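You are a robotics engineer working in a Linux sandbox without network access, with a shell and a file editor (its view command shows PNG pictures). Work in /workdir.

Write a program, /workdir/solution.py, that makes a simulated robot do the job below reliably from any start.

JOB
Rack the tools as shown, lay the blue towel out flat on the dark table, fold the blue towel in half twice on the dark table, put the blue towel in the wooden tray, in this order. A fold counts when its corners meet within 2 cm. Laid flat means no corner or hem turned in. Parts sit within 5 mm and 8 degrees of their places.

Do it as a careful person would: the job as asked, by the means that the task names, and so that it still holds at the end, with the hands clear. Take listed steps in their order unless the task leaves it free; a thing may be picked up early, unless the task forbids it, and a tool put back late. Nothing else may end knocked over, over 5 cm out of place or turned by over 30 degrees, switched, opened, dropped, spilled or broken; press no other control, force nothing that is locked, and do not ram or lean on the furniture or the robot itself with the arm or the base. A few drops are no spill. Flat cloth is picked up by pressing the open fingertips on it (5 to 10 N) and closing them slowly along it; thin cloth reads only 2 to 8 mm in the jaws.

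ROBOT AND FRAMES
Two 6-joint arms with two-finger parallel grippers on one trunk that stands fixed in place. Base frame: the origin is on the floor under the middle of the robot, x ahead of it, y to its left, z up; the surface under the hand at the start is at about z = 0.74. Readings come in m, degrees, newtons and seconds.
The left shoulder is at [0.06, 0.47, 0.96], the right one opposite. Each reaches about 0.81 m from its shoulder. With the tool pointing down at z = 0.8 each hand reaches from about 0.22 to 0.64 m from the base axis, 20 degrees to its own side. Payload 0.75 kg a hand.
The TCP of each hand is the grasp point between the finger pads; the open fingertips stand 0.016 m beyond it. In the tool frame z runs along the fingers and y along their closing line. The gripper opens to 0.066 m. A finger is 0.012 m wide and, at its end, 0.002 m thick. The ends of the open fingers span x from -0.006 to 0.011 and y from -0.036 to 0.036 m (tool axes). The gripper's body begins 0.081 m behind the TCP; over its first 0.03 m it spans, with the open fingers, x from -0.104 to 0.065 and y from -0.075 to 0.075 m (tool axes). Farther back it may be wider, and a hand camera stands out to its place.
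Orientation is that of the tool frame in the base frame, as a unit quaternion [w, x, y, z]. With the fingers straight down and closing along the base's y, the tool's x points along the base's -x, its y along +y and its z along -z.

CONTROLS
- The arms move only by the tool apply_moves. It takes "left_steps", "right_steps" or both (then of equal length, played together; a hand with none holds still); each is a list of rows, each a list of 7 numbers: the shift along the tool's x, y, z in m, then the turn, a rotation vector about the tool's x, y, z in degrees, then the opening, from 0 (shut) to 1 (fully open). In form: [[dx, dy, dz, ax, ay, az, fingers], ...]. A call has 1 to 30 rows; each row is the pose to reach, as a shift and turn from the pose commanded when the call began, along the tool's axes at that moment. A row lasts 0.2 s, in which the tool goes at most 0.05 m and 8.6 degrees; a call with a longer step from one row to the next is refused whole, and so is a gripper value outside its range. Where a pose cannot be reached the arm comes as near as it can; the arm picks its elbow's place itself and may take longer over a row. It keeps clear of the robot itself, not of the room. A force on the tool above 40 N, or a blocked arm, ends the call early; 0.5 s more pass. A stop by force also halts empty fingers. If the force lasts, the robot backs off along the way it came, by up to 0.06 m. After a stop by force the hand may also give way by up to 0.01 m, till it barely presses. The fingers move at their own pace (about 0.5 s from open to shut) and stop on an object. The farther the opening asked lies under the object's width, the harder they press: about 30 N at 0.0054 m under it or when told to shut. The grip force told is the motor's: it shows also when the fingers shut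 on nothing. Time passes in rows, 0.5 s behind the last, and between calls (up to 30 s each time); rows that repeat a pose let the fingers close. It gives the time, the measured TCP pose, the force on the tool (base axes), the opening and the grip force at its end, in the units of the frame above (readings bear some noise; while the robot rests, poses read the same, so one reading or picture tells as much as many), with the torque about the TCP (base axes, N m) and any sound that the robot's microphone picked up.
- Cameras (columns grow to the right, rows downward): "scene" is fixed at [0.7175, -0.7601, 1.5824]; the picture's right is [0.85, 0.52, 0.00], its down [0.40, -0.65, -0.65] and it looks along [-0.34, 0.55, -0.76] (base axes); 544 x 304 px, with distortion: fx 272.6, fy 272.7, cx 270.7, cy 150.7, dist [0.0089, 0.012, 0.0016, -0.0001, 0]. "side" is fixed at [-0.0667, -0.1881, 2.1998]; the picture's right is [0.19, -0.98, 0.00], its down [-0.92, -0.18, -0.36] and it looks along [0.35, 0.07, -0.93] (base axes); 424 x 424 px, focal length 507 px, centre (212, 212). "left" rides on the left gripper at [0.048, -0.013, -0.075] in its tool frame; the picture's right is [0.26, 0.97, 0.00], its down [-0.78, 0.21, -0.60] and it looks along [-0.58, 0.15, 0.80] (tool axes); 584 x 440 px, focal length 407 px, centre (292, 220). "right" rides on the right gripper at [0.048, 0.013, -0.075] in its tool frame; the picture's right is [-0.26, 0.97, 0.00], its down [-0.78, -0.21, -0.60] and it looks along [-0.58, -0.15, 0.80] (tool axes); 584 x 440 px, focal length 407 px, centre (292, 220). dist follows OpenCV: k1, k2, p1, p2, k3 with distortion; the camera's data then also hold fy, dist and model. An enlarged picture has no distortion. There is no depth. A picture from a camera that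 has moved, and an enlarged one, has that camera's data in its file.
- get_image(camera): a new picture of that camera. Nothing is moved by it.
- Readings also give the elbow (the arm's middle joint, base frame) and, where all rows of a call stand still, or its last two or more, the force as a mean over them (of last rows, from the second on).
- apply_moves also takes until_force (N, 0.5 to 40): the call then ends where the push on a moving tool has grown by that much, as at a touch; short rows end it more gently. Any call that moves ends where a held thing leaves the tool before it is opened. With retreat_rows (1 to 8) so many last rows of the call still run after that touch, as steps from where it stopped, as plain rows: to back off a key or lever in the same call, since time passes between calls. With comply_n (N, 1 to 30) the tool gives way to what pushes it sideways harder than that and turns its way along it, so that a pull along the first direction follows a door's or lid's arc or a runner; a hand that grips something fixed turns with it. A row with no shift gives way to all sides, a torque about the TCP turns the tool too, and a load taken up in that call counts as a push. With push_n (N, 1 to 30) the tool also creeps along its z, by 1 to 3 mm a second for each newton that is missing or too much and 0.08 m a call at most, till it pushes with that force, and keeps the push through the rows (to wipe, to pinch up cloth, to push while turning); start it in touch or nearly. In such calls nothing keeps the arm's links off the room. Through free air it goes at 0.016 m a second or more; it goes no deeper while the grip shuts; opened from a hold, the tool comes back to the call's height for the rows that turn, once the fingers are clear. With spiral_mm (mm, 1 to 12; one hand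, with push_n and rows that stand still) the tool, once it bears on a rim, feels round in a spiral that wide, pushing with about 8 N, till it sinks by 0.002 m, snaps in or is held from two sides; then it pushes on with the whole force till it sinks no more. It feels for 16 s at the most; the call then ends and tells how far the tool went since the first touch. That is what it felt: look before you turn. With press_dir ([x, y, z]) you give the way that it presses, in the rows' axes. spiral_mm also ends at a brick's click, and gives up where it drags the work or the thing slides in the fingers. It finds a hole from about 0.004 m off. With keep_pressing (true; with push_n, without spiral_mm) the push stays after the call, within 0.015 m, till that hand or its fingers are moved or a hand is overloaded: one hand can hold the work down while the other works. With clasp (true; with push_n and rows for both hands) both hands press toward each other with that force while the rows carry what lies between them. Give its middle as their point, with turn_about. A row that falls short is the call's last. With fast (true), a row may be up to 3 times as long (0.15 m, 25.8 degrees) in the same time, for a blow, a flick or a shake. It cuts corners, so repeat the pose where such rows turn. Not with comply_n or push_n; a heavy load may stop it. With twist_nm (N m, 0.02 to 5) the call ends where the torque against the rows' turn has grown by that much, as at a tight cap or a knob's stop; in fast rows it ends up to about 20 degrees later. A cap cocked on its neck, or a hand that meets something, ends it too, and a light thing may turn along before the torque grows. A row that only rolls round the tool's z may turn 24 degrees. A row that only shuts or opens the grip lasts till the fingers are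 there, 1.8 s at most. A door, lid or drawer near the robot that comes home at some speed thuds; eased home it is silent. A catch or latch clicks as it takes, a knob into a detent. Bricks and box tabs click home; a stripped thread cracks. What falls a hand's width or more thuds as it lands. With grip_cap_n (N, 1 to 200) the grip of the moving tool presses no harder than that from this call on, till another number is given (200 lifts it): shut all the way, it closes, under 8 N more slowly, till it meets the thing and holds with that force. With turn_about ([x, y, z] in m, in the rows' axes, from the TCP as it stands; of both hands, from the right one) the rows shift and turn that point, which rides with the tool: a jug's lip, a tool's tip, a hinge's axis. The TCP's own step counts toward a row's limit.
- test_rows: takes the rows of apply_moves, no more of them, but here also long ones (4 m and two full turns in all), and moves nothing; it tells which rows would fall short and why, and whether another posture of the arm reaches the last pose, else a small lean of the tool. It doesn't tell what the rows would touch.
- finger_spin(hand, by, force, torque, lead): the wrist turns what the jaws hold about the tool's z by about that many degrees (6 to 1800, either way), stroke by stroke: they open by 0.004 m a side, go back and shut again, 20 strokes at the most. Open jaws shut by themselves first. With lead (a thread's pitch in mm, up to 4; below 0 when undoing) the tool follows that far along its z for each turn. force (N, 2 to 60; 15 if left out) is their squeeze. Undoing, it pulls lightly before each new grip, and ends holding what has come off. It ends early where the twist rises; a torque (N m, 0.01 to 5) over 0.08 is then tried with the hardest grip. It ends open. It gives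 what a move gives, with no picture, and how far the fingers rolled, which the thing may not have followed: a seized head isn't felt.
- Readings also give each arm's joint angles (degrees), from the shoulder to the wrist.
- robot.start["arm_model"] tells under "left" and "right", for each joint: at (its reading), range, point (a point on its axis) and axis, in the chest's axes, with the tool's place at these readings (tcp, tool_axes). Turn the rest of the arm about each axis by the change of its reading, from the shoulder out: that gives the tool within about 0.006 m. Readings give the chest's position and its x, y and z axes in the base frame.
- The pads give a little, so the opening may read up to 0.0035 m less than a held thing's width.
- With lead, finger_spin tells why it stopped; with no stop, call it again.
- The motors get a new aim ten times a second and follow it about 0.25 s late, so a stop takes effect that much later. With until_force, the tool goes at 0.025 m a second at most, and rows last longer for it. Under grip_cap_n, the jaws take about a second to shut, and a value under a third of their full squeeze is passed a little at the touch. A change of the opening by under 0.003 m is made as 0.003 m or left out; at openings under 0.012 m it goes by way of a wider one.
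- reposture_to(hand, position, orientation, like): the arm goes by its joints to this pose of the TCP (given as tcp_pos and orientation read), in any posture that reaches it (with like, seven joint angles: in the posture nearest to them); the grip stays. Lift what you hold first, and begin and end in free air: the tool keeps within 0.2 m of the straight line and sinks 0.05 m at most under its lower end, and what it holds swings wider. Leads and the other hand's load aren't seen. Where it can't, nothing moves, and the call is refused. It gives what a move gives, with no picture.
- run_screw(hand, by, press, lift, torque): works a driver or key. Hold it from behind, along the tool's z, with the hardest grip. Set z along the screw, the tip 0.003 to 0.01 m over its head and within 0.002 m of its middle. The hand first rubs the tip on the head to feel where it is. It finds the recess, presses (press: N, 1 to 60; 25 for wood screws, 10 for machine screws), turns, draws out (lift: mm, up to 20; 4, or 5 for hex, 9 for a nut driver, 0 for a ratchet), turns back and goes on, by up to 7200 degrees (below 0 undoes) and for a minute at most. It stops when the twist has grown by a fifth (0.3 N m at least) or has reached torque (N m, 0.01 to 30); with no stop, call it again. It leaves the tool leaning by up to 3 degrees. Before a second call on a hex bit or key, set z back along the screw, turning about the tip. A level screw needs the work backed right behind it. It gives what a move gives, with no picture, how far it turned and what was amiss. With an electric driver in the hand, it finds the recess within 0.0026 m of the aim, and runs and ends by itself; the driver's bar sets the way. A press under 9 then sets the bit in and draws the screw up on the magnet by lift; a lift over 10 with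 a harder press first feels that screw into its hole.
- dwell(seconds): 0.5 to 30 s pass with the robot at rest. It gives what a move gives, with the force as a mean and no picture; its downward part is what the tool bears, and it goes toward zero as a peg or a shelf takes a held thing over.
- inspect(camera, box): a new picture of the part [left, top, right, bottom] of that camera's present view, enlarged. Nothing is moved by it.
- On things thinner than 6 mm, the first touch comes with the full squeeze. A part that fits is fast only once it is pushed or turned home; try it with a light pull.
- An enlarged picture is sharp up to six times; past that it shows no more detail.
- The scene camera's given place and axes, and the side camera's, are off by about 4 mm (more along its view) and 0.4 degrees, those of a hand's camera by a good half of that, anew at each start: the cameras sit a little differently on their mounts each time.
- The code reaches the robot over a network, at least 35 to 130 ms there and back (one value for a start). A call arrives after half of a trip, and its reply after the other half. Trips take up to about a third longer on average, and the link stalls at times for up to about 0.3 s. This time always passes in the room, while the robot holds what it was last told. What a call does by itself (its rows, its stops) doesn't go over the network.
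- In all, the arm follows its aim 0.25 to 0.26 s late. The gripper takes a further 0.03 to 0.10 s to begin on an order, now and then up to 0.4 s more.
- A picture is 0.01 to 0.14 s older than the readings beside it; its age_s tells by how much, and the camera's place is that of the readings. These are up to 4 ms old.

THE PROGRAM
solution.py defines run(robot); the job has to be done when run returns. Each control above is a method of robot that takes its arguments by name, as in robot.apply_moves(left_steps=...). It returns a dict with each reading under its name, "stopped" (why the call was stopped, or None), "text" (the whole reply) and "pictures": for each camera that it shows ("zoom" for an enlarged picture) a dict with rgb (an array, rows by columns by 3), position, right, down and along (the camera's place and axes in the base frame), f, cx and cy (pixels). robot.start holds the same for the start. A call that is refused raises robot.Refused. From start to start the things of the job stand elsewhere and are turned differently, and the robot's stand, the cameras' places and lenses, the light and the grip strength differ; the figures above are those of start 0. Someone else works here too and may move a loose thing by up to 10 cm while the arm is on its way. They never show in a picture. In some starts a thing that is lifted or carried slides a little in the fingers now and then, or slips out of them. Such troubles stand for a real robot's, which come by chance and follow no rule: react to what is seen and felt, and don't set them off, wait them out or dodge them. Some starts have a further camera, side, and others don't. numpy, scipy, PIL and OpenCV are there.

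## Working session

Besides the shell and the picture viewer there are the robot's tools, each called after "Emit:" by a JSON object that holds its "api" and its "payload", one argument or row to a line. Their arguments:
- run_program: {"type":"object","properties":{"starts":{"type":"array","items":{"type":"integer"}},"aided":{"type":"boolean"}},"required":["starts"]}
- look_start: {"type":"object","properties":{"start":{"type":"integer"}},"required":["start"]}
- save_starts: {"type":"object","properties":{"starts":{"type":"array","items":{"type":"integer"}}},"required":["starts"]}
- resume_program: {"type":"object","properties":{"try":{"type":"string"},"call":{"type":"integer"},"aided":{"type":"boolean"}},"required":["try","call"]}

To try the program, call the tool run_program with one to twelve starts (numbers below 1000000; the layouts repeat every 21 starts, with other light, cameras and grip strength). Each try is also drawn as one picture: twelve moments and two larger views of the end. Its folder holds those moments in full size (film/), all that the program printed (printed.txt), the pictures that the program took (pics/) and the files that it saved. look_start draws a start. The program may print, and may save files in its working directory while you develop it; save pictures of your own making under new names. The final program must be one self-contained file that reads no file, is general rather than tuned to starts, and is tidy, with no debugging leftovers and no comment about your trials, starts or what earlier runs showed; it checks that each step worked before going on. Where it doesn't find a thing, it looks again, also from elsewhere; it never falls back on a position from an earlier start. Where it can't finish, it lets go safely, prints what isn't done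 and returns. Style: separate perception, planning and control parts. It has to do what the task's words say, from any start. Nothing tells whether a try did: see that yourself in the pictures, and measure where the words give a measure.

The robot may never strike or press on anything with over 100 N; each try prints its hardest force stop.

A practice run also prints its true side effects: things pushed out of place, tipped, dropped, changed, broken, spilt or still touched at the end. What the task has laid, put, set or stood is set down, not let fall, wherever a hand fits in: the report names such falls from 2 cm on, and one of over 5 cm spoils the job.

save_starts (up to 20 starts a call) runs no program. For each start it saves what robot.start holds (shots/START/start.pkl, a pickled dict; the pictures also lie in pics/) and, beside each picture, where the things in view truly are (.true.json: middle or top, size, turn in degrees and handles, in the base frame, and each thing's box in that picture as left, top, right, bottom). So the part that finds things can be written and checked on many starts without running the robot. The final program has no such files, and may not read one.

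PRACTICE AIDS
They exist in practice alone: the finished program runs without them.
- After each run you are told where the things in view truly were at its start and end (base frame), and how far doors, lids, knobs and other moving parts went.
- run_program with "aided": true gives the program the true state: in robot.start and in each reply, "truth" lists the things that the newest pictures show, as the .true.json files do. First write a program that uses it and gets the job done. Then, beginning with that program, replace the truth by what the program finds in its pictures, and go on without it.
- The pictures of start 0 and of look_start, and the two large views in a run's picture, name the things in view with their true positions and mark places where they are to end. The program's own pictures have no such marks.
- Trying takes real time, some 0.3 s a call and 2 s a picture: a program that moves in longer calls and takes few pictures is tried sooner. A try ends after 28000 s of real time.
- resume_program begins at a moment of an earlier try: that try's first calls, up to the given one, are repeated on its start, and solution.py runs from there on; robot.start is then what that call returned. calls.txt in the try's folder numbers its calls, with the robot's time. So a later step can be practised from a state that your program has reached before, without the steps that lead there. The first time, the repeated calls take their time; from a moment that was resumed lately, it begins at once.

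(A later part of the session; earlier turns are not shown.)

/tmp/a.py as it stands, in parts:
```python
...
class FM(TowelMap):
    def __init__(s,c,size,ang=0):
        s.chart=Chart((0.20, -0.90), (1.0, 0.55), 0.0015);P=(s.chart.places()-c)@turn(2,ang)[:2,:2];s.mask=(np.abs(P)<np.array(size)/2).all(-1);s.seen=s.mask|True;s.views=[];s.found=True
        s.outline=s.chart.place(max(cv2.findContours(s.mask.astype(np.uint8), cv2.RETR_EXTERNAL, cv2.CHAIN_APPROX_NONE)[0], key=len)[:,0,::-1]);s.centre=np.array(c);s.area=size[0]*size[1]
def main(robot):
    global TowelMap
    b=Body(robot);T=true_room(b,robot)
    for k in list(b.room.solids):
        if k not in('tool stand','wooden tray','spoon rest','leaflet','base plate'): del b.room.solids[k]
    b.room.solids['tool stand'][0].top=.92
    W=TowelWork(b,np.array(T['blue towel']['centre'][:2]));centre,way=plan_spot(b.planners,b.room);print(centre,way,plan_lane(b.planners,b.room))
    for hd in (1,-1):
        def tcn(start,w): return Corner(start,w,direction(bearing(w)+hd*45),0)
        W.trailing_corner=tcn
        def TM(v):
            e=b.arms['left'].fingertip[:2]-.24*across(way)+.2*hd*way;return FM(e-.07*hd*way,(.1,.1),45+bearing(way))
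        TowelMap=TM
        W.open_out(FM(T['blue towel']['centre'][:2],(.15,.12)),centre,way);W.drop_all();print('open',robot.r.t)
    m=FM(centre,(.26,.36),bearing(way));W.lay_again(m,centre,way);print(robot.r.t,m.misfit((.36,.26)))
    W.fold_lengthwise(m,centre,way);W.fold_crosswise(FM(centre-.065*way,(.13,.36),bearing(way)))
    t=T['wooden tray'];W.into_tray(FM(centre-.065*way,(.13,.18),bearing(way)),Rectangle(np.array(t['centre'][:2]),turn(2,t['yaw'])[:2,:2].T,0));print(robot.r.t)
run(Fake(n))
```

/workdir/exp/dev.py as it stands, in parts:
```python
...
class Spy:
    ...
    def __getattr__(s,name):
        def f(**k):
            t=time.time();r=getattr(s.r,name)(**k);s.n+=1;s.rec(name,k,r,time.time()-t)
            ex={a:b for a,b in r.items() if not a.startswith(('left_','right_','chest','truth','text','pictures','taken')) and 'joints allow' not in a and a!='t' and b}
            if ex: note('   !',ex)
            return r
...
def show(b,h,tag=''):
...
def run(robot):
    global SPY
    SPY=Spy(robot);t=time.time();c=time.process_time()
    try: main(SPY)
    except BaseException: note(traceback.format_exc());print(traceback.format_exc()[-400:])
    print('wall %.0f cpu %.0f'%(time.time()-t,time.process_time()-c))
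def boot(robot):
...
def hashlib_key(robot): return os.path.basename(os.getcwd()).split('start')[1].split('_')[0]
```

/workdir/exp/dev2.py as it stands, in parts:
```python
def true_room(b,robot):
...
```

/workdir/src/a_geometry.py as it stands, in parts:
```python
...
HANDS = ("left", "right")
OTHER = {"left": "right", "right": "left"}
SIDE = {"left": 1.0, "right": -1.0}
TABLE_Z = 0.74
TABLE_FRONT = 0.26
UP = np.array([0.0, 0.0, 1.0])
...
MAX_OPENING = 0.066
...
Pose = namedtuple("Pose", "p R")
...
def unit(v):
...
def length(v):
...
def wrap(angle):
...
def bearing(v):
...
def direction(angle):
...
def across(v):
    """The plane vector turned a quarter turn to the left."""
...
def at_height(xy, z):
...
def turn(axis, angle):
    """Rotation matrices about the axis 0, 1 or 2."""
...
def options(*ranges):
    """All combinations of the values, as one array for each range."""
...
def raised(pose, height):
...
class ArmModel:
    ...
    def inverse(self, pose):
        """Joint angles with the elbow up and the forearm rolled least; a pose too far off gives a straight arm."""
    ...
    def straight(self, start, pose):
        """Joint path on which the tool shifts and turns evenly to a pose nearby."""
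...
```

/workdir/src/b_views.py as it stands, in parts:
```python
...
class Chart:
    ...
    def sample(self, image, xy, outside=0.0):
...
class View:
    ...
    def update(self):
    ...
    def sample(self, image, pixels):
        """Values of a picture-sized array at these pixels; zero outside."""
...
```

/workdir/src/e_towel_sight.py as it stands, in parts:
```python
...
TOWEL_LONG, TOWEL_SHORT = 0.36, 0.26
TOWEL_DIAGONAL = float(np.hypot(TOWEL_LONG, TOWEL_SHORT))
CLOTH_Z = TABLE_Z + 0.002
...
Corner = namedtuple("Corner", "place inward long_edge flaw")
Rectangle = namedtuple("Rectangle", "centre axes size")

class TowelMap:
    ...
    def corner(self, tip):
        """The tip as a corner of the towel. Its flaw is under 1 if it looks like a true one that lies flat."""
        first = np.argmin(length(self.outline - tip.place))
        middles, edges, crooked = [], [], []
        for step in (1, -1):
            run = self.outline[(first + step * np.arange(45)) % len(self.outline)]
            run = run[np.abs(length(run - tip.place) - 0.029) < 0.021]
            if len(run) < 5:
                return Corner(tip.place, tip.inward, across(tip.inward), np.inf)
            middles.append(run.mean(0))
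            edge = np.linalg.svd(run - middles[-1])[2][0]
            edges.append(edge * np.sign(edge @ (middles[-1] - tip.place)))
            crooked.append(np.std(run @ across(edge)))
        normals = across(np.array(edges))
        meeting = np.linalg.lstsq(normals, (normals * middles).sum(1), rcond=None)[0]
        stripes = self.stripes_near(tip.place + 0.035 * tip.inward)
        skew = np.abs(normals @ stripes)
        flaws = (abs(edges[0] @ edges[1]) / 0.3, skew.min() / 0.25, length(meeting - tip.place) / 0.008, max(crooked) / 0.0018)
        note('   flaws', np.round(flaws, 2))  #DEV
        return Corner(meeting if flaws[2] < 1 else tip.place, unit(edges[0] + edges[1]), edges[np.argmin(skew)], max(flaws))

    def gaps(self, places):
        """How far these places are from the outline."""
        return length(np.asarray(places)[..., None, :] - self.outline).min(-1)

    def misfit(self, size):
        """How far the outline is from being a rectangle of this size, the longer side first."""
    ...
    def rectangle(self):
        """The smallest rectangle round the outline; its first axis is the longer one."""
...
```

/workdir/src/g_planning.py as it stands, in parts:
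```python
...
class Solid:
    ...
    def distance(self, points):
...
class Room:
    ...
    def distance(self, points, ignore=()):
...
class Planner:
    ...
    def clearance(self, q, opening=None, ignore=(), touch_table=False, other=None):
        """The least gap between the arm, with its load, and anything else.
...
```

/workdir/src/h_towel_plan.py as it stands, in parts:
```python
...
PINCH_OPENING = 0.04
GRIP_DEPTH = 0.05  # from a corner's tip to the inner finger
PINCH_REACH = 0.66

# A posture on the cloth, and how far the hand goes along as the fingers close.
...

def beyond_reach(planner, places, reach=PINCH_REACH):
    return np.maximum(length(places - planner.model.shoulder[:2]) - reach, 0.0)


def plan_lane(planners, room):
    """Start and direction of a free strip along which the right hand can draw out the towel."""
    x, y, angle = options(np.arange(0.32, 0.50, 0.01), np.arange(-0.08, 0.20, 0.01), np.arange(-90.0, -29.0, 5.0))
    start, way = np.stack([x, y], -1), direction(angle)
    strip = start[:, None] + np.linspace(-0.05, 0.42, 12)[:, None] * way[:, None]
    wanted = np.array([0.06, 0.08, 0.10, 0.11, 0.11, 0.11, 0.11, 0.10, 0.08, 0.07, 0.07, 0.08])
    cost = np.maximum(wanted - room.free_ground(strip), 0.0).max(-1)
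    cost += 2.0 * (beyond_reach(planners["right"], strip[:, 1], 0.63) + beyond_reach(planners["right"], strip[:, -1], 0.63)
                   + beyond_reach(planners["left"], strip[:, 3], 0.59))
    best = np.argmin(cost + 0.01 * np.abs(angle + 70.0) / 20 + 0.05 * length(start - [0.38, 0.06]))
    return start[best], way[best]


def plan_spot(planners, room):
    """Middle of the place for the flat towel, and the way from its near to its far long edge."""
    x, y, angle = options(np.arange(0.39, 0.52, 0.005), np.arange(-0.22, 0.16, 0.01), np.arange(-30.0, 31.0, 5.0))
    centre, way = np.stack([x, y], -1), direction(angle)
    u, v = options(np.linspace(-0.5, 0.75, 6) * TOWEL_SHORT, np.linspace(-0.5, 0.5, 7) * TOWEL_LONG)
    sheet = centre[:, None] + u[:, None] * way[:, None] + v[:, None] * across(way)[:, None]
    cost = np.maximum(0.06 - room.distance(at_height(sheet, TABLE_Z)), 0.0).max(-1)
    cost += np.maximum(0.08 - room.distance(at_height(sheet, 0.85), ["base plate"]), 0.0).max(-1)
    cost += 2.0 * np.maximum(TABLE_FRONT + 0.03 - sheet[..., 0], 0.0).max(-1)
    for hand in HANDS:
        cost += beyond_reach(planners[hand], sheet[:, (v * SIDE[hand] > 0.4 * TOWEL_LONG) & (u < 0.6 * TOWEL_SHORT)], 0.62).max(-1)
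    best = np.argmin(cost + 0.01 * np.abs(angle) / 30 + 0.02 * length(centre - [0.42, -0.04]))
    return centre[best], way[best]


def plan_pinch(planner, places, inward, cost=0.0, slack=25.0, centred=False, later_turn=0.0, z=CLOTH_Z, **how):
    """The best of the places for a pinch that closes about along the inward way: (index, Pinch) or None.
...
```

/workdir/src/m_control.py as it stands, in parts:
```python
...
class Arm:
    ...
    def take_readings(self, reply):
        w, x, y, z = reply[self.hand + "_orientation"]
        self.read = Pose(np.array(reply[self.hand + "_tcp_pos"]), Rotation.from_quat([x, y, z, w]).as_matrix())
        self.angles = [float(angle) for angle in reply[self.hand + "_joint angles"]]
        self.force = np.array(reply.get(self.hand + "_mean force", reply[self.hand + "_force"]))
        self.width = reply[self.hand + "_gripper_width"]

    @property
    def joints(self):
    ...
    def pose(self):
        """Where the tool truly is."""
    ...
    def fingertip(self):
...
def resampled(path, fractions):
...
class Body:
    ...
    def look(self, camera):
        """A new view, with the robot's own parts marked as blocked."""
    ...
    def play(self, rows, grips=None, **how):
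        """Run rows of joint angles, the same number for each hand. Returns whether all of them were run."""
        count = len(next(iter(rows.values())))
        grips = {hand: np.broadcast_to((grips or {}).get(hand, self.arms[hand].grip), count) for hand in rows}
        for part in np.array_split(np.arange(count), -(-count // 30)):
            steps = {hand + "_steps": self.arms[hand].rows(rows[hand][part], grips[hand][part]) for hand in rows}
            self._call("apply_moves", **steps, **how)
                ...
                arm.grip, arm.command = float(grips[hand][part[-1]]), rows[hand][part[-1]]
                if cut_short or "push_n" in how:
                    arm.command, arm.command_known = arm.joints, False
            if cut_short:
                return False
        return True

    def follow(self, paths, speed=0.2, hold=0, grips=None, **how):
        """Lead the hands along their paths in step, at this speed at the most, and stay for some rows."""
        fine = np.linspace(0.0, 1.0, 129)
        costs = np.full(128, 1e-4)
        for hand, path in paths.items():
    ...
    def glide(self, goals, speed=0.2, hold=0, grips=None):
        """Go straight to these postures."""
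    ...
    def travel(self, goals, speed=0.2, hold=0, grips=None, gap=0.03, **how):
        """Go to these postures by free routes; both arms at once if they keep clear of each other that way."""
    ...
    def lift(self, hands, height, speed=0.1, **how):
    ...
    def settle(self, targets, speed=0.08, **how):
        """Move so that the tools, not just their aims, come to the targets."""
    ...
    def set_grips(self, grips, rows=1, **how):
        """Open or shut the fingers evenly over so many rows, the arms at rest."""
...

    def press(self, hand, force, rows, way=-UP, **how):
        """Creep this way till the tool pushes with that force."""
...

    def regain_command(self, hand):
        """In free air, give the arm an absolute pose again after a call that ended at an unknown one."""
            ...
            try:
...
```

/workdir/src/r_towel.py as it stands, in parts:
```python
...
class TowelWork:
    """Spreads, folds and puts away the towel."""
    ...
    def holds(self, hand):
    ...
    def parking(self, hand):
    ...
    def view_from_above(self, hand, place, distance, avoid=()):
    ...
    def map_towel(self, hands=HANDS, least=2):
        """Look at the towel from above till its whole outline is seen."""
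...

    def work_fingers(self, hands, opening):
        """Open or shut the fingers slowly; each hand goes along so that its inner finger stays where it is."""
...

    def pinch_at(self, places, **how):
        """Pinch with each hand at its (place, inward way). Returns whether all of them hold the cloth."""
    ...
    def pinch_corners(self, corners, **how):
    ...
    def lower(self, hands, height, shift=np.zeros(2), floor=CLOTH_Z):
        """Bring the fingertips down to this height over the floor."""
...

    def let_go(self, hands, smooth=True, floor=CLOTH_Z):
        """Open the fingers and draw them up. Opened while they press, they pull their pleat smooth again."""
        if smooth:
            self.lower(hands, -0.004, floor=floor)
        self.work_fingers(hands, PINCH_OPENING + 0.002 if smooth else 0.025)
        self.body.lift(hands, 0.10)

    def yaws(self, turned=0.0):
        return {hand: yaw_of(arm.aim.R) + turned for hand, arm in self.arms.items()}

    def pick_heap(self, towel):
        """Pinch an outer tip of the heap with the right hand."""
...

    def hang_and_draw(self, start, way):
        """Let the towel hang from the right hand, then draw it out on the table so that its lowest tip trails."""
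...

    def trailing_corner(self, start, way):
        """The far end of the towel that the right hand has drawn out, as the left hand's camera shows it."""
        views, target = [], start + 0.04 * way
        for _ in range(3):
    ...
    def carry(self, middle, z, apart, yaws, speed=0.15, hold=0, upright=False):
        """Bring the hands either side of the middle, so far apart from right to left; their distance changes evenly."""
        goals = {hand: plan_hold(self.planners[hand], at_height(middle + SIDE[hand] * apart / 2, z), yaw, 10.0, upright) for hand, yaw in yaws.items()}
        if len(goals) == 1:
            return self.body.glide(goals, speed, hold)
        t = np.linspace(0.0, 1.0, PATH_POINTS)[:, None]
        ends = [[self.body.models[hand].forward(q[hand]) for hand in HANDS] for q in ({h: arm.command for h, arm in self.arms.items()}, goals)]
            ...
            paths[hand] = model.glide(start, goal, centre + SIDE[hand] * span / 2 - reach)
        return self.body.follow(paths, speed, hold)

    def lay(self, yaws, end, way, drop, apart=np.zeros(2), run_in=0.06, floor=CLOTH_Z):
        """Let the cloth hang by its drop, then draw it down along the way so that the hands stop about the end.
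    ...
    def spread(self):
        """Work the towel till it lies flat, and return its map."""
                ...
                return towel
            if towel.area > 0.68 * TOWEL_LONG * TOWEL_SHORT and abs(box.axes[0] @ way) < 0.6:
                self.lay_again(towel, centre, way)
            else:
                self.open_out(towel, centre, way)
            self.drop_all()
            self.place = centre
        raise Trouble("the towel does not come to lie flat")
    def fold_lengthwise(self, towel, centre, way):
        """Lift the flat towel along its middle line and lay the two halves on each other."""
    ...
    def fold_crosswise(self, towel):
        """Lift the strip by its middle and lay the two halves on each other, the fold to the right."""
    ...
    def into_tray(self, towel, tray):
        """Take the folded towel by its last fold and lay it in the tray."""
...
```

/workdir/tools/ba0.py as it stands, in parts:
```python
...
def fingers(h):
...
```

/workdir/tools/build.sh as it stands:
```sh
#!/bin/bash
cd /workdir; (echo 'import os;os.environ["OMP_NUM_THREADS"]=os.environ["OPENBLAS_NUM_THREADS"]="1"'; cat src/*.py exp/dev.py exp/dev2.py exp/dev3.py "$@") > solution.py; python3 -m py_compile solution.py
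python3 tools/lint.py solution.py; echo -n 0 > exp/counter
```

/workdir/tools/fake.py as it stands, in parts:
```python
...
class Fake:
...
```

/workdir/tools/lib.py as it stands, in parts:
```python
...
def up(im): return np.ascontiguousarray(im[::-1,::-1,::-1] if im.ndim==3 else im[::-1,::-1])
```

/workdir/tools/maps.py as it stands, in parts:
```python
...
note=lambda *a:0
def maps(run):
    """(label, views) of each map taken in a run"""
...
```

View /workdir/view/a.png

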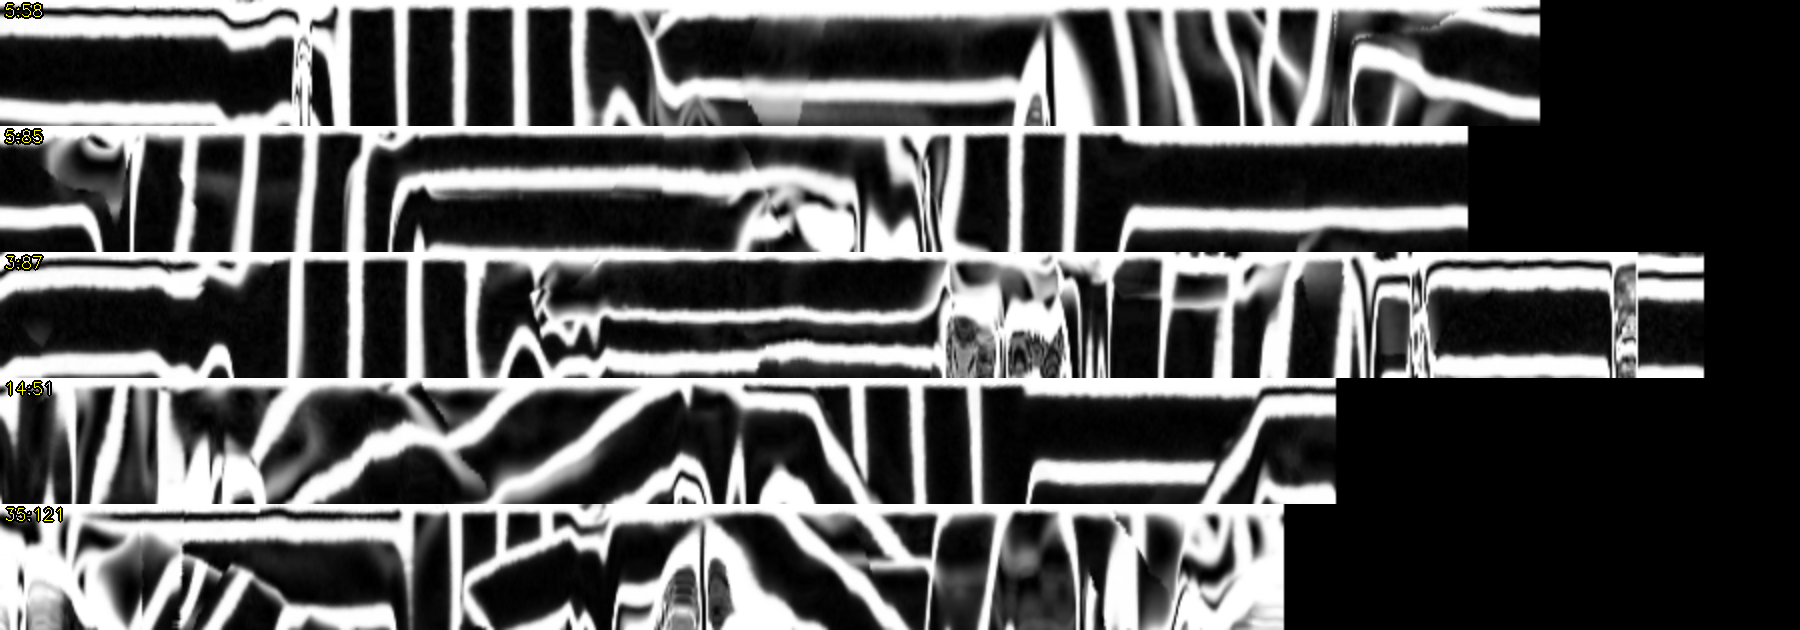

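```bash
cd /workdir; python3 - <<'EOF'
s=open('src/e_towel_sight.py').read()
s=s.replace('''Rectangle = namedtuple''','''Hem = namedtuple("Hem", "ends length")
Rectangle = namedtuple''')
s=s.replace('''    def gaps(self''','''    def corners(self):
        return [self.corner(tip) for tip in self.tips()]

    def hems(self):
        """The stretches of the outline where a long edge lies open: a stripe runs along it at a set depth."""
        rim = ndimage.gaussian_filter1d(self.outline, 2.0, axis=0, mode="wrap")
        along = unit(np.roll(rim, -5, 0) - np.roll(rim, 5, 0))
        inward = across(along) * np.sign(self.chart.sample(self.mask, rim + 0.006 * across(along)).mean() - 0.5)
        depths = np.arange(0.001, 0.028, 0.001)
        white = self.chart.sample(self.whiteness, rim[:, None] + depths[:, None] * inward[:, None]) > 0.5
        deepest = (white * depths).max(1)
        corners, hems = [c for c in self.corners() if c.flaw < 1.3], []
        for low, high in ((0.0015, 0.008), (0.0095, 0.018)):
            good = ndimage.median_filter((deepest > low) & (deepest < high), 25, mode="wrap")
            order = np.roll(np.arange(len(rim)), -np.argmin(good))
            for (part,) in ndimage.find_objects(ndimage.label(good[order])[0]):
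                run = order[part]
                if len(run) < 60:
                    continue
                ends = []
                for piece in (run[:24], run[:-25:-1]):
                    edge = unit(rim[piece[-1]] - rim[piece[6]])
                    rough = Corner(rim[piece[0]], unit(edge + unit(inward[piece[6:]].mean(0))), edge, 2.0)
                    ends.append(next((c for c in corners if length(c.place - rough.place) < 0.035 and c.long_edge @ edge > 0.9), rough))
                line = np.concatenate([[ends[0].place], rim[run[20:-20:10]], [ends[1].place]])
                hems.append(Hem(ends, length(np.diff(line, axis=0)).sum()))
        return hems

    def gaps(self''')
s=s.replace("        note('   flaws', np.round(flaws, 2))  #DEV\n","")
open('src/e_towel_sight.py','w').write(s)

s=open('src/m_control.py').read()
s=s.replace('''        self.width = reply[self.hand + "_gripper_width"]
''','''        self.width = reply[self.hand + "_gripper_width"]
        self.squeeze = reply[self.hand + "_finger_force"]
''')
s=s.replace('''                if cut_short or "push_n" in how:
                    arm.command, arm.command_known = arm.joints, False
''','''                if cut_short:
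                    arm.command, arm.command_known = arm.joints, False
                elif "push_n" in how:
                    aim = arm.aim
                    way = aim.R @ how.get("press_dir", (0.0, 0.0, 1.0))
                    crept = way * ((arm.pose.p - aim.p) @ way + 0.003)
                    arm.command, arm.command_known = arm.model.inverse(Pose(aim.p + crept, aim.R)), False
''')
a=s.index('    def press(self');b=s.index('    def regain_command')
s=s[:a]+'''    def pushing(self, hands, force, way=-UP):
        """What a call needs to push with this force: one hand this way, two hands each along its fingers."""
        first, *others = hands
        return {"push_n": force} if others else {"push_n": force, "press_dir": (self.arms[first].aim.R.T @ way).tolist()}

    def press(self, hands, force, rows, way=-UP, **how):
        """Creep on till the tools push with that force."""
        return self.set_grips({hand: self.arms[hand].grip for hand in hands}, rows, **self.pushing(hands, force, way), **how)

'''+s[b:]
open('src/m_control.py','w').write(s)

s=open('src/h_towel_plan.py').read()
s=s.replace('''PINCH_REACH = 0.66
''','''GRIP_INSET = GRIP_DEPTH * np.sqrt(0.5)
BEFORE_TABLE = TABLE_FRONT - 0.04  # cloth that hangs here is wiped straight by the table's edge as it is drawn on
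''').replace("reach=PINCH_REACH","reach")
a=s.index('def plan_lane');b=s.index('def plan_spot')
s=s[:a]+'''def plan_lane(planners, room):
    """A free strip along which the right hand can draw out the towel: where its tip is to end, and the direction."""
    x, y, angle = options(np.arange(0.33, 0.44, 0.01), np.arange(-0.12, 0.20, 0.01), np.arange(-60.0, -19.0, 5.0))
    tip, way = np.stack([x, y], -1), direction(angle)
    entry = tip - way * ((x - BEFORE_TABLE) / way[:, 0])[:, None]
    strip = entry[:, None] + np.linspace(0.0, 1.0, 14)[:, None] * (tip + 0.39 * way - entry)[:, None]
    cost = np.maximum(0.10 - room.distance(at_height(strip, TABLE_Z), ["base plate"]), 0.0).max(-1)
    cost += 2.0 * (beyond_reach(planners["right"], entry, 0.70) + beyond_reach(planners["right"], strip[:, -1], 0.66)
                   + beyond_reach(planners["left"], tip + 0.06 * way, 0.58))
    best = np.argmin(cost + 0.01 * np.abs(angle + 45.0) / 20 + 0.05 * length(tip - [0.36, 0.04]))
    return tip[best], way[best]


'''+s[b:]
s=s.replace("options(np.linspace(-0.5, 0.75, 6) * TOWEL_SHORT,","options(np.linspace(-0.75, 0.75, 7) * TOWEL_SHORT,").replace("cost = np.maximum(0.06 - room.distance(at_height(sheet, TABLE_Z)), 0.0)",'cost = np.maximum(0.06 - room.distance(at_height(sheet, TABLE_Z), ["base plate"]), 0.0)').replace("TABLE_FRONT + 0.03 - sheet[..., 0]","TABLE_FRONT + 0.035 - sheet[:, u > -0.6 * TOWEL_SHORT, 0]")
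open('src/h_towel_plan.py','w').write(s)

s=open('src/r_towel.py').read()
def swap(name,nxt,new):
    global s
    a=s.index('    def '+name+'(');b=s.index('    def '+nxt+'(');s=s[:a]+new+'\n'+s[b:]
swap('work_fingers','pinch_at','''    def work_fingers(self, hands, openings, force=None):
        """Take the fingers through these openings; each hand goes along so that its inner finger stays where it is."""
        t = (openings - self.arms[next(iter(hands))].grip) / (openings[-1] - self.arms[next(iter(hands))].grip)
        quiver = np.outer(np.arange(len(t)) % 2, np.eye(6)[5]) * 0.6
        rows = {}
        for hand in hands:
            arm = self.arms[hand]
            shift = self.follow[hand] * (arm.grip - openings[-1]) / PINCH_OPENING * unit(arm.aim.R[:2, 1])
            rows[hand] = resampled(arm.model.straight(arm.command, Pose(arm.aim.p + at_height(shift, 0.0), arm.aim.R)), t)
            rows[hand] += quiver * (self.follow[hand] == 0)
        self.body.play(rows, dict.fromkeys(hands, openings), **(self.body.pushing(hands, force) if force else {}))

    def pinch(self, pinches):
        """Press the open fingertips on the cloth and close them slowly along it."""
        targets = {hand: self.body.models[hand].forward(pinch.posture) for hand, pinch in pinches.items()}
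        above = {hand: self.body.models[hand].inverse(raised(t, 0.075)) for hand, t in targets.items()}
        self.body.travel(above, hold=1, grips=dict.fromkeys(pinches, MAX_OPENING), gap=0.02)
        for hand in pinches: self.body.look(hand)  #DEV
        for height in (0.03, 0.01, -0.001):
            self.body.settle({hand: raised(t, height) for hand, t in targets.items()}, grips=dict.fromkeys(pinches, PINCH_OPENING))
        self.body.press(pinches, 8.0, 4)
        for hand in pinches: show(self.body, hand, 'pressed %s' % (self.arms[hand].pose.p - targets[hand].p))  #DEV
        self.follow.update({hand: pinch.follow @ unit(targets[hand].R[:2, 1]) for hand, pinch in pinches.items()})
        self.work_fingers(pinches, np.append(np.linspace(PINCH_OPENING, 0.012, 6)[1:], [0.0] * 4), 8.0)
        for hand in pinches: show(self.body, hand, 'pinched')  #DEV
        return all(self.holds(hand) for hand in pinches)
''')
swap('let_go','yaws','''    def let_go(self, hands, smooth=True, floor=CLOTH_Z):
        """Open the fingers and draw them up. Opened while they press, they pull their pleat smooth again."""
        if smooth:
            self.lower(hands, -0.001, floor=floor)
            self.body.press(hands, 5.0, 3)
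            self.work_fingers(hands, np.append(np.linspace(0.012, PINCH_OPENING, 5), PINCH_OPENING), 5.0)
        else:
            self.body.set_grips(dict.fromkeys(hands, 0.025))
        self.body.lift(hands, 0.10)
''')
swap('hang_and_draw','trailing_corner','''    def hang_and_draw(self, tip, way):
        """Let the towel hang from the right hand, then draw it onto the table so that its lowest tip trails."""
        arm, none = self.arms["right"], np.zeros(2)
        shoulder, here = arm.model.shoulder[:2], arm.fingertip[:2]
        entry = tip - way * (tip[0] - BEFORE_TABLE) / way[0]
        yaws = {"right": bearing(way) + 90.0 * np.sign(self.follow["right"])}
        self.carry(shoulder + unit(here - shoulder) * min(length(here - shoulder), 0.58), 1.20, none, {"right": self.yaws()["right"]}, 0.2)
        note('hang', corners(self.body.robot) if self.body.look('scene') else 0, arm.fingertip)  #DEV
        if WIPE_DRAW:
            stations = ((entry, 1.19), (entry, 1.04), (tip + 0.06 * way, 1.04), (tip + 0.38 * way, 0.775))
        else:
            stations = ((tip - 0.09 * way, 1.19), (tip - 0.08 * way, 1.15), (tip + 0.04 * way, 1.08), (tip + 0.38 * way, 0.775))
        if not all(self.carry(place, z, none, yaws) for place, z in stations):
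            return False
        self.lower(["right"], 0.006, 0.015 * way)
        return True
''')
s=s.replace("views, target = [], start + 0.04 * way","views, target = [], tip + 0.03 * way").replace("def trailing_corner(self, start, way)","def trailing_corner(self, tip, way)")
s=s.replace('''        if len(goals) == 1:
            return self.body.glide(goals, speed, hold)
''','''        if len(goals) == 1:
            return self.body.glide(goals, speed, hold) and all(self.holds(hand) for hand in goals)
''').replace("        return self.body.follow(paths, speed, hold)\n","        return self.body.follow(paths, speed, hold) and all(self.holds(hand) for hand in goals)\n")
swap('lay','spread','''    def lay(self, yaws, end, way, drop, apart=np.zeros(2), run_in=0.06, floor=CLOTH_Z, wipe=False):
        """Let the cloth hang by its drop, then draw it down along the way so that the hands stop about the end.

        Returns whether they still hold it.
        """
        hands = sorted(yaws)
        tips = np.array([self.arms[hand].fingertip[:2] for hand in hands])
        start = end - (drop + run_in) * way
        stations = [(start, drop + 0.06, apart), (start + 0.2 * run_in * way, drop + 0.005, apart), (end - drop * way, drop - 0.02, apart)]
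        if wipe:
            start, abreast = end - way * (end[0] - BEFORE_TABLE) / way[0], np.array([0.0, length(apart)])
            height = min(drop - 0.05, length(end - start) - 0.11)
            stations = [(start, drop + 0.08, abreast), (start, height, abreast), (end - (height + 0.025) * way, height, apart)]
        self.body.lift(hands, 0.04)
        held = self.carry(tips.mean(0), floor + drop + 0.09, unit(tips[0] - tips[-1]) * min(length(tips[0] - tips[-1]), length(apart)),
                          {hand: self.yaws()[hand] for hand in hands}, 0.18)
        for n, (middle, height, span) in enumerate(stations):
            held = held and self.carry(middle, floor + height, span, yaws, 0.12 if n else 0.15, hold=0 if n else 3)
            if n == 0: note('hung', corners(self.body.robot) if self.body.look('scene') else 0, [self.arms[h].fingertip for h in hands])  #DEV
        if not (held and self.carry(end - 0.02 * way, floor + 0.025, apart, yaws, 0.10, upright=True)):
            note('LOST')  #DEV
            return False
        self.lower(hands, 0.007, 0.02 * way, floor)
        note('laid', corners(self.body.robot) if self.body.look('scene') else 0, [self.arms[h].fingertip for h in hands])  #DEV
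        return True

    def hold_two_points(self, towel):
        """Draw the towel out by tip after tip till a true corner trails, and take that with the left hand as well."""
        tip, way = plan_lane(self.planners, self.room)
        note('lane', tip, way)  #DEV
        if not self.pick_heap(towel):
            return None
        for left in range(3, -1, -1):
            corner = self.trailing_corner(tip, way) if self.hang_and_draw(tip, way) else None
            if corner is None:
                return None
            reach = length(corner.place - self.arms["right"].fingertip[:2])
            note('tip', corner, reach, corners(self.body.robot))  #DEV
            if (reach > 0.31 and corner.flaw < 1.3) or not left:
                return corner if self.pinch_corners({"left": corner}, later_turn=wrap(-90.0 - bearing(corner.inward))) else None
            self.let_go(["right"], smooth=False)
            self.body.travel({"left": self.parking("left")})
            if not self.pinch_corners({"right": corner}):
                return None

    def wing_corner(self, expected):
        """The true corner near this place whose long edge runs to the left hand."""
        views, held = [], self.arms["left"].fingertip[:2]
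        for _ in range(2):
            views.append(self.view_from_above("right", expected, 0.30, [v.pose.p for v in views]))
            towel = views[-1] and TowelMap(views)
            if not (towel and towel.found):
                return None
            note('wing', towel.corners(), expected, corners(self.body.robot))  #DEV
            for corner in sorted(towel.corners(), key=lambda c: c.flaw):
                if corner.flaw < 1.6 and length(corner.place - held) > 0.26 and corner.long_edge @ unit(held - corner.place) > 0.85:
                    return corner
        return None

    def open_out(self, towel, centre, way):
        """Lay the towel doubled between two far points, take both ends of a long edge and lay it again from those."""
        corner = self.hold_two_points(towel)
        if corner is None:
            return
        sideways = across(way)
        handed = np.sign(across(corner.inward) @ corner.long_edge)
        trailing = handed * way  # the wing with the long edge falls on this side, on top of the other
        line = (self.arms["right"].fingertip - self.arms["left"].fingertip)[:2]
        slant = np.clip(handed * wrap(bearing(corner.long_edge) - bearing(line)), 10.0, 45.0)
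        yaws = self.yaws()
        edge_yaw = yaws["left"] + wrap(bearing(-sideways) - bearing(corner.long_edge))
        yaws = {"left": edge_yaw + handed * slant, "right": bearing(sideways) - 90.0 * np.sign(self.follow["right"])}
        span = min(length(line) + 0.012, TOWEL_DIAGONAL - 2 * GRIP_DEPTH)
        if not self.lay(yaws, centre - 0.09 * trailing, -trailing, 0.21, span * sideways, wipe=handed < 0):
            return
        self.let_go(["right"], smooth=False)
        wing = self.wing_corner(self.arms["left"].fingertip[:2] + 0.32 * direction(bearing(-sideways) + handed * slant))
        turned = wing and wrap(bearing(sideways) - bearing(wing.long_edge))
        if wing and self.pinch_corners({"right": wing}, later_turn=turned):
            self.lay_flat({"left": edge_yaw, "right": self.yaws(turned)["right"]}, centre, trailing, TOWEL_LONG)

    def lay_flat(self, yaws, centre, way, hem):
        """Lay the towel down from the two hands that hold this length of a long edge."""
        drop = np.hypot(TOWEL_SHORT - GRIP_INSET, TOWEL_LONG - hem)
        apart = (hem - 2 * GRIP_INSET) * across(way) * np.sign(way[0])
        if self.lay(yaws, centre + (drop - TOWEL_SHORT / 2) * way, way, drop, apart, wipe=way[0] > 0):
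            self.let_go(HANDS)

    def lay_again(self, towel, centre, way):
        """Take the best open stretch of a long edge by its ends, and lay the towel down from it with the same face up.

        Returns False if there is no such stretch within reach.
        """
        hems = [hem for hem in towel.hems() if hem.length > 0.19]
        note('hems', hems)  #DEV
        for hem in sorted(hems, key=lambda h: 0.02 * sum(end.flaw for end in h.ends) - min(h.length, TOWEL_LONG)):
            ends = dict(zip(HANDS, sorted(hem.ends, key=lambda end: -end.place @ across(way))))
            turns = {hand: wrap(bearing(-SIDE[hand] * across(way)) - bearing(end.long_edge)) for hand, end in ends.items()}
            found = {hand: plan_pinch(self.planners[hand], end.place + GRIP_DEPTH * end.inward, end.inward, later_turn=turns[hand], other=False)
                     for hand, end in ends.items()}
            if None in found.values() or self.planners["left"].clearance(found["left"][1].posture, other=found["right"][1].posture, touch_table=True) < 0.003:
                continue
            if self.pinch({hand: plan[1] for hand, plan in found.items()}):
                forward = np.sign(across(ends["left"].long_edge) @ -ends["left"].inward)
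                self.lay_flat({hand: self.yaws(turns[hand])[hand] for hand in HANDS}, centre, forward * way, min(hem.length, TOWEL_LONG))
            return True
        return False

    def drop_all(self, centre):
        """Set down on the table whatever the hands still hold, and open them."""
        for hand in HANDS:
            arm = self.arms[hand]
            if self.holds(hand) and arm.fingertip[2] > TABLE_Z + 0.05:
                place, yaws = centre + [0.05, 0.1 * SIDE[hand]], {hand: self.yaws()[hand]}
                self.body.travel({OTHER[hand]: self.parking(OTHER[hand])})
                for z in (max(arm.fingertip[2], 1.0), TABLE_Z + 0.04):
                    self.carry(place, z, np.zeros(2), yaws)
            if arm.grip == 0:
                self.let_go([hand], smooth=False)
''')
s=s.replace('''            if towel.area > 0.68 * TOWEL_LONG * TOWEL_SHORT and abs(box.axes[0] @ way) < 0.6:
                self.lay_again(towel, centre, way)
            else:
                self.open_out(towel, centre, way)
            self.drop_all()
''','''            if towel.area < 0.5 * TOWEL_LONG * TOWEL_SHORT or not self.lay_again(towel, centre, way):
                self.open_out(towel, centre, way)
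            self.drop_all(centre)
''')
open('src/r_towel.py','w').write(s)

s=open('exp/dev.py').read()
s=s.replace("        def f(**k):\n","        def f(**k):\n            if s.t>globals().get('TMAX',1e9): raise SystemExit('time cap')\n").replace("    except BaseException:","    except SystemExit as e: note(e)\n    except BaseException:").replace("[-400:]","[-200:]")
open('exp/dev.py','w').write(s)
EOF
cat > exp/cl5.py <<'EOF'
TMAX=300;WIPE_DRAW=True
def main(robot):
    global WIPE_DRAW
    b,_=boot(robot);T=true_room(b,robot);W=TowelWork(b,np.array(T['blue towel']['centre'][:2]));WIPE_DRAW=int(hashlib_key(robot))//21%2==0
    m=W.spread();centre,way=plan_spot(b.planners,b.room)
    def mp():
        m=W.map_towel();r=m.rectangle();note('MAP misfit %.4f'%m.misfit(r.size),r.size,corners(robot));return m
    W.fold_lengthwise(m,centre,way);m=mp()
    W.fold_crosswise(m);m=mp()
    t=T['wooden tray'];W.into_tray(m,Rectangle(np.array(t['centre'][:2]),turn(2,t['yaw'])[:2,:2].T,0));W.place=np.array(t['centre'][:2]);mp()
EOF
sed -i 's/things(int(hashlib_key(robot))%21);T.update.*/things(int(hashlib_key(robot))%21);T.update(things(int(hashlib_key(robot))%21+21) if int(hashlib_key(robot))%21<19 else {})/' exp/dev2.py
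tools/build.sh exp/cl5.py
python3 - <<'EOF'
s=open('/tmp/a.py').read()
s=s.replace("s.views=[];","s.views=[];s.whiteness=((np.abs(P[...,0])>size[0]/2-.005)*1.);s.stripes_near=lambda p:direction(ang+90);")
s=s.replace("""        def TM(v):
            e=b.arms['left'].fingertip[:2]-.24*across(way)+.2*hd*way;return FM(e-.07*hd*way,(.1,.1),45+bearing(way))
        TowelMap=TM
""","""        def wc(e):
            u=unit(b.arms['left'].fingertip[:2]-e);return Corner(e,direction(bearing(u)+hd*45),u,0)
        W.wing_corner=wc
""").replace("W.drop_all()","W.drop_all(centre)").replace("run(Fake(n))","TMAX=1e9;run(Fake(n))").replace("W.lay_again(m,centre,way);","print(W.lay_again(m,centre,way),m.hems()[0].length);")
open('/tmp/a.py','w').write(s)
EOF
for n in 5 14 13 4; do python3 /tmp/a.py $n 2>&1 | tail -12; done
cat > /tmp/b.py <<'EOF'
import sys;sys.path.insert(0,'/workdir/tools')
from maps import *
for run in ('009_start5','009_start3','014_start14','014_start35'):
  for l,vs in maps(run):
    m=TowelMap(vs);print(l,[(round(h.length,3),[(e.place.round(3),round(float(e.flaw),1)) for e in h.ends]) for h in m.hems()])
EOF
python3 /tmp/b.py | sed 's/array//g;s/np.float64//g'
```

```text
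[ 0.445 -0.01 ] [ 0.9962 -0.0872] (array([0.36, 0.05]), array([ 0.7071, -0.7071]))
open 89.49999999999997
open 181.00000000000003
True 0.3585130644646401
209.10000000000008 0.0016019904314697804
288.8000000000002
wall 2 cpu 2
[0.455 0.09 ] [ 0.9848 -0.1736] (array([0.33, 0.11]), array([ 0.766 , -0.6428]))
open 88.29999999999997
open 178.60000000000002
True 0.358598723973918
206.70000000000007 0.001504808166081785
290.40000000000015
wall 2 cpu 2
[ 0.445 -0.09 ] [0.9962 0.0872] (array([0.33, 0.02]), array([ 0.8192, -0.5736]))
open 89.89999999999996
open 183.20000000000002
True 0.3585785141006327
216.10000000000005 0.001531730401904938
295.60000000000014
wall 2 cpu 2
[0.425 0.06 ] [1. 0.] (array([0.34, 0.09]), array([ 0.766 , -0.6428]))
open 88.49999999999997
open 178.20000000000002
True 0.35850000000000026
209.90000000000003 0.00199998378753663
291.40000000000015
wall 2 cpu 2
5:4 [((0.105), [(([ 0.546, -0.306]), 2.0), (([ 0.545, -0.411]), 0.5)])]
5:58 [((0.267), [(([ 0.596, -0.174]), 2.0), (([0.602, 0.092]), 2.0)]), ((0.205), [(([0.337, 0.018]), 2.0), (([ 0.34 , -0.186]), 2.0)])]
5:85 [((0.338), [(([0.362, 0.164]), 0.8), (([ 0.329, -0.169]), 1.0)])]
3:25 []
3:87 [((0.12), [(([0.3  , 0.036]), 2.0), (([ 0.301, -0.084]), 2.0)]), ((0.16), [(([0.303, 0.237]), 1.1), (([0.301, 0.078]), 2.0)])]
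14:4 []
14:51 [((0.161), [(([0.374, 0.196]), 0.4), (([0.397, 0.038]), 2.0)])]
14:70 [((0.161), [(([0.372, 0.191]), 0.3), (([0.4  , 0.033]), 2.0)])]
14:87 [((0.161), [(([0.372, 0.187]), 0.3), (([0.402, 0.028]), 2.0)])]
35:25 []
35:121 [((0.165), [(([0.449, 0.007]), 2.0), (([0.561, 0.128]), 0.4)])]
35:170 [((0.23), [(([ 0.368, -0.053]), 2.0), (([0.542, 0.098]), 0.4)])]
35:232 []
```

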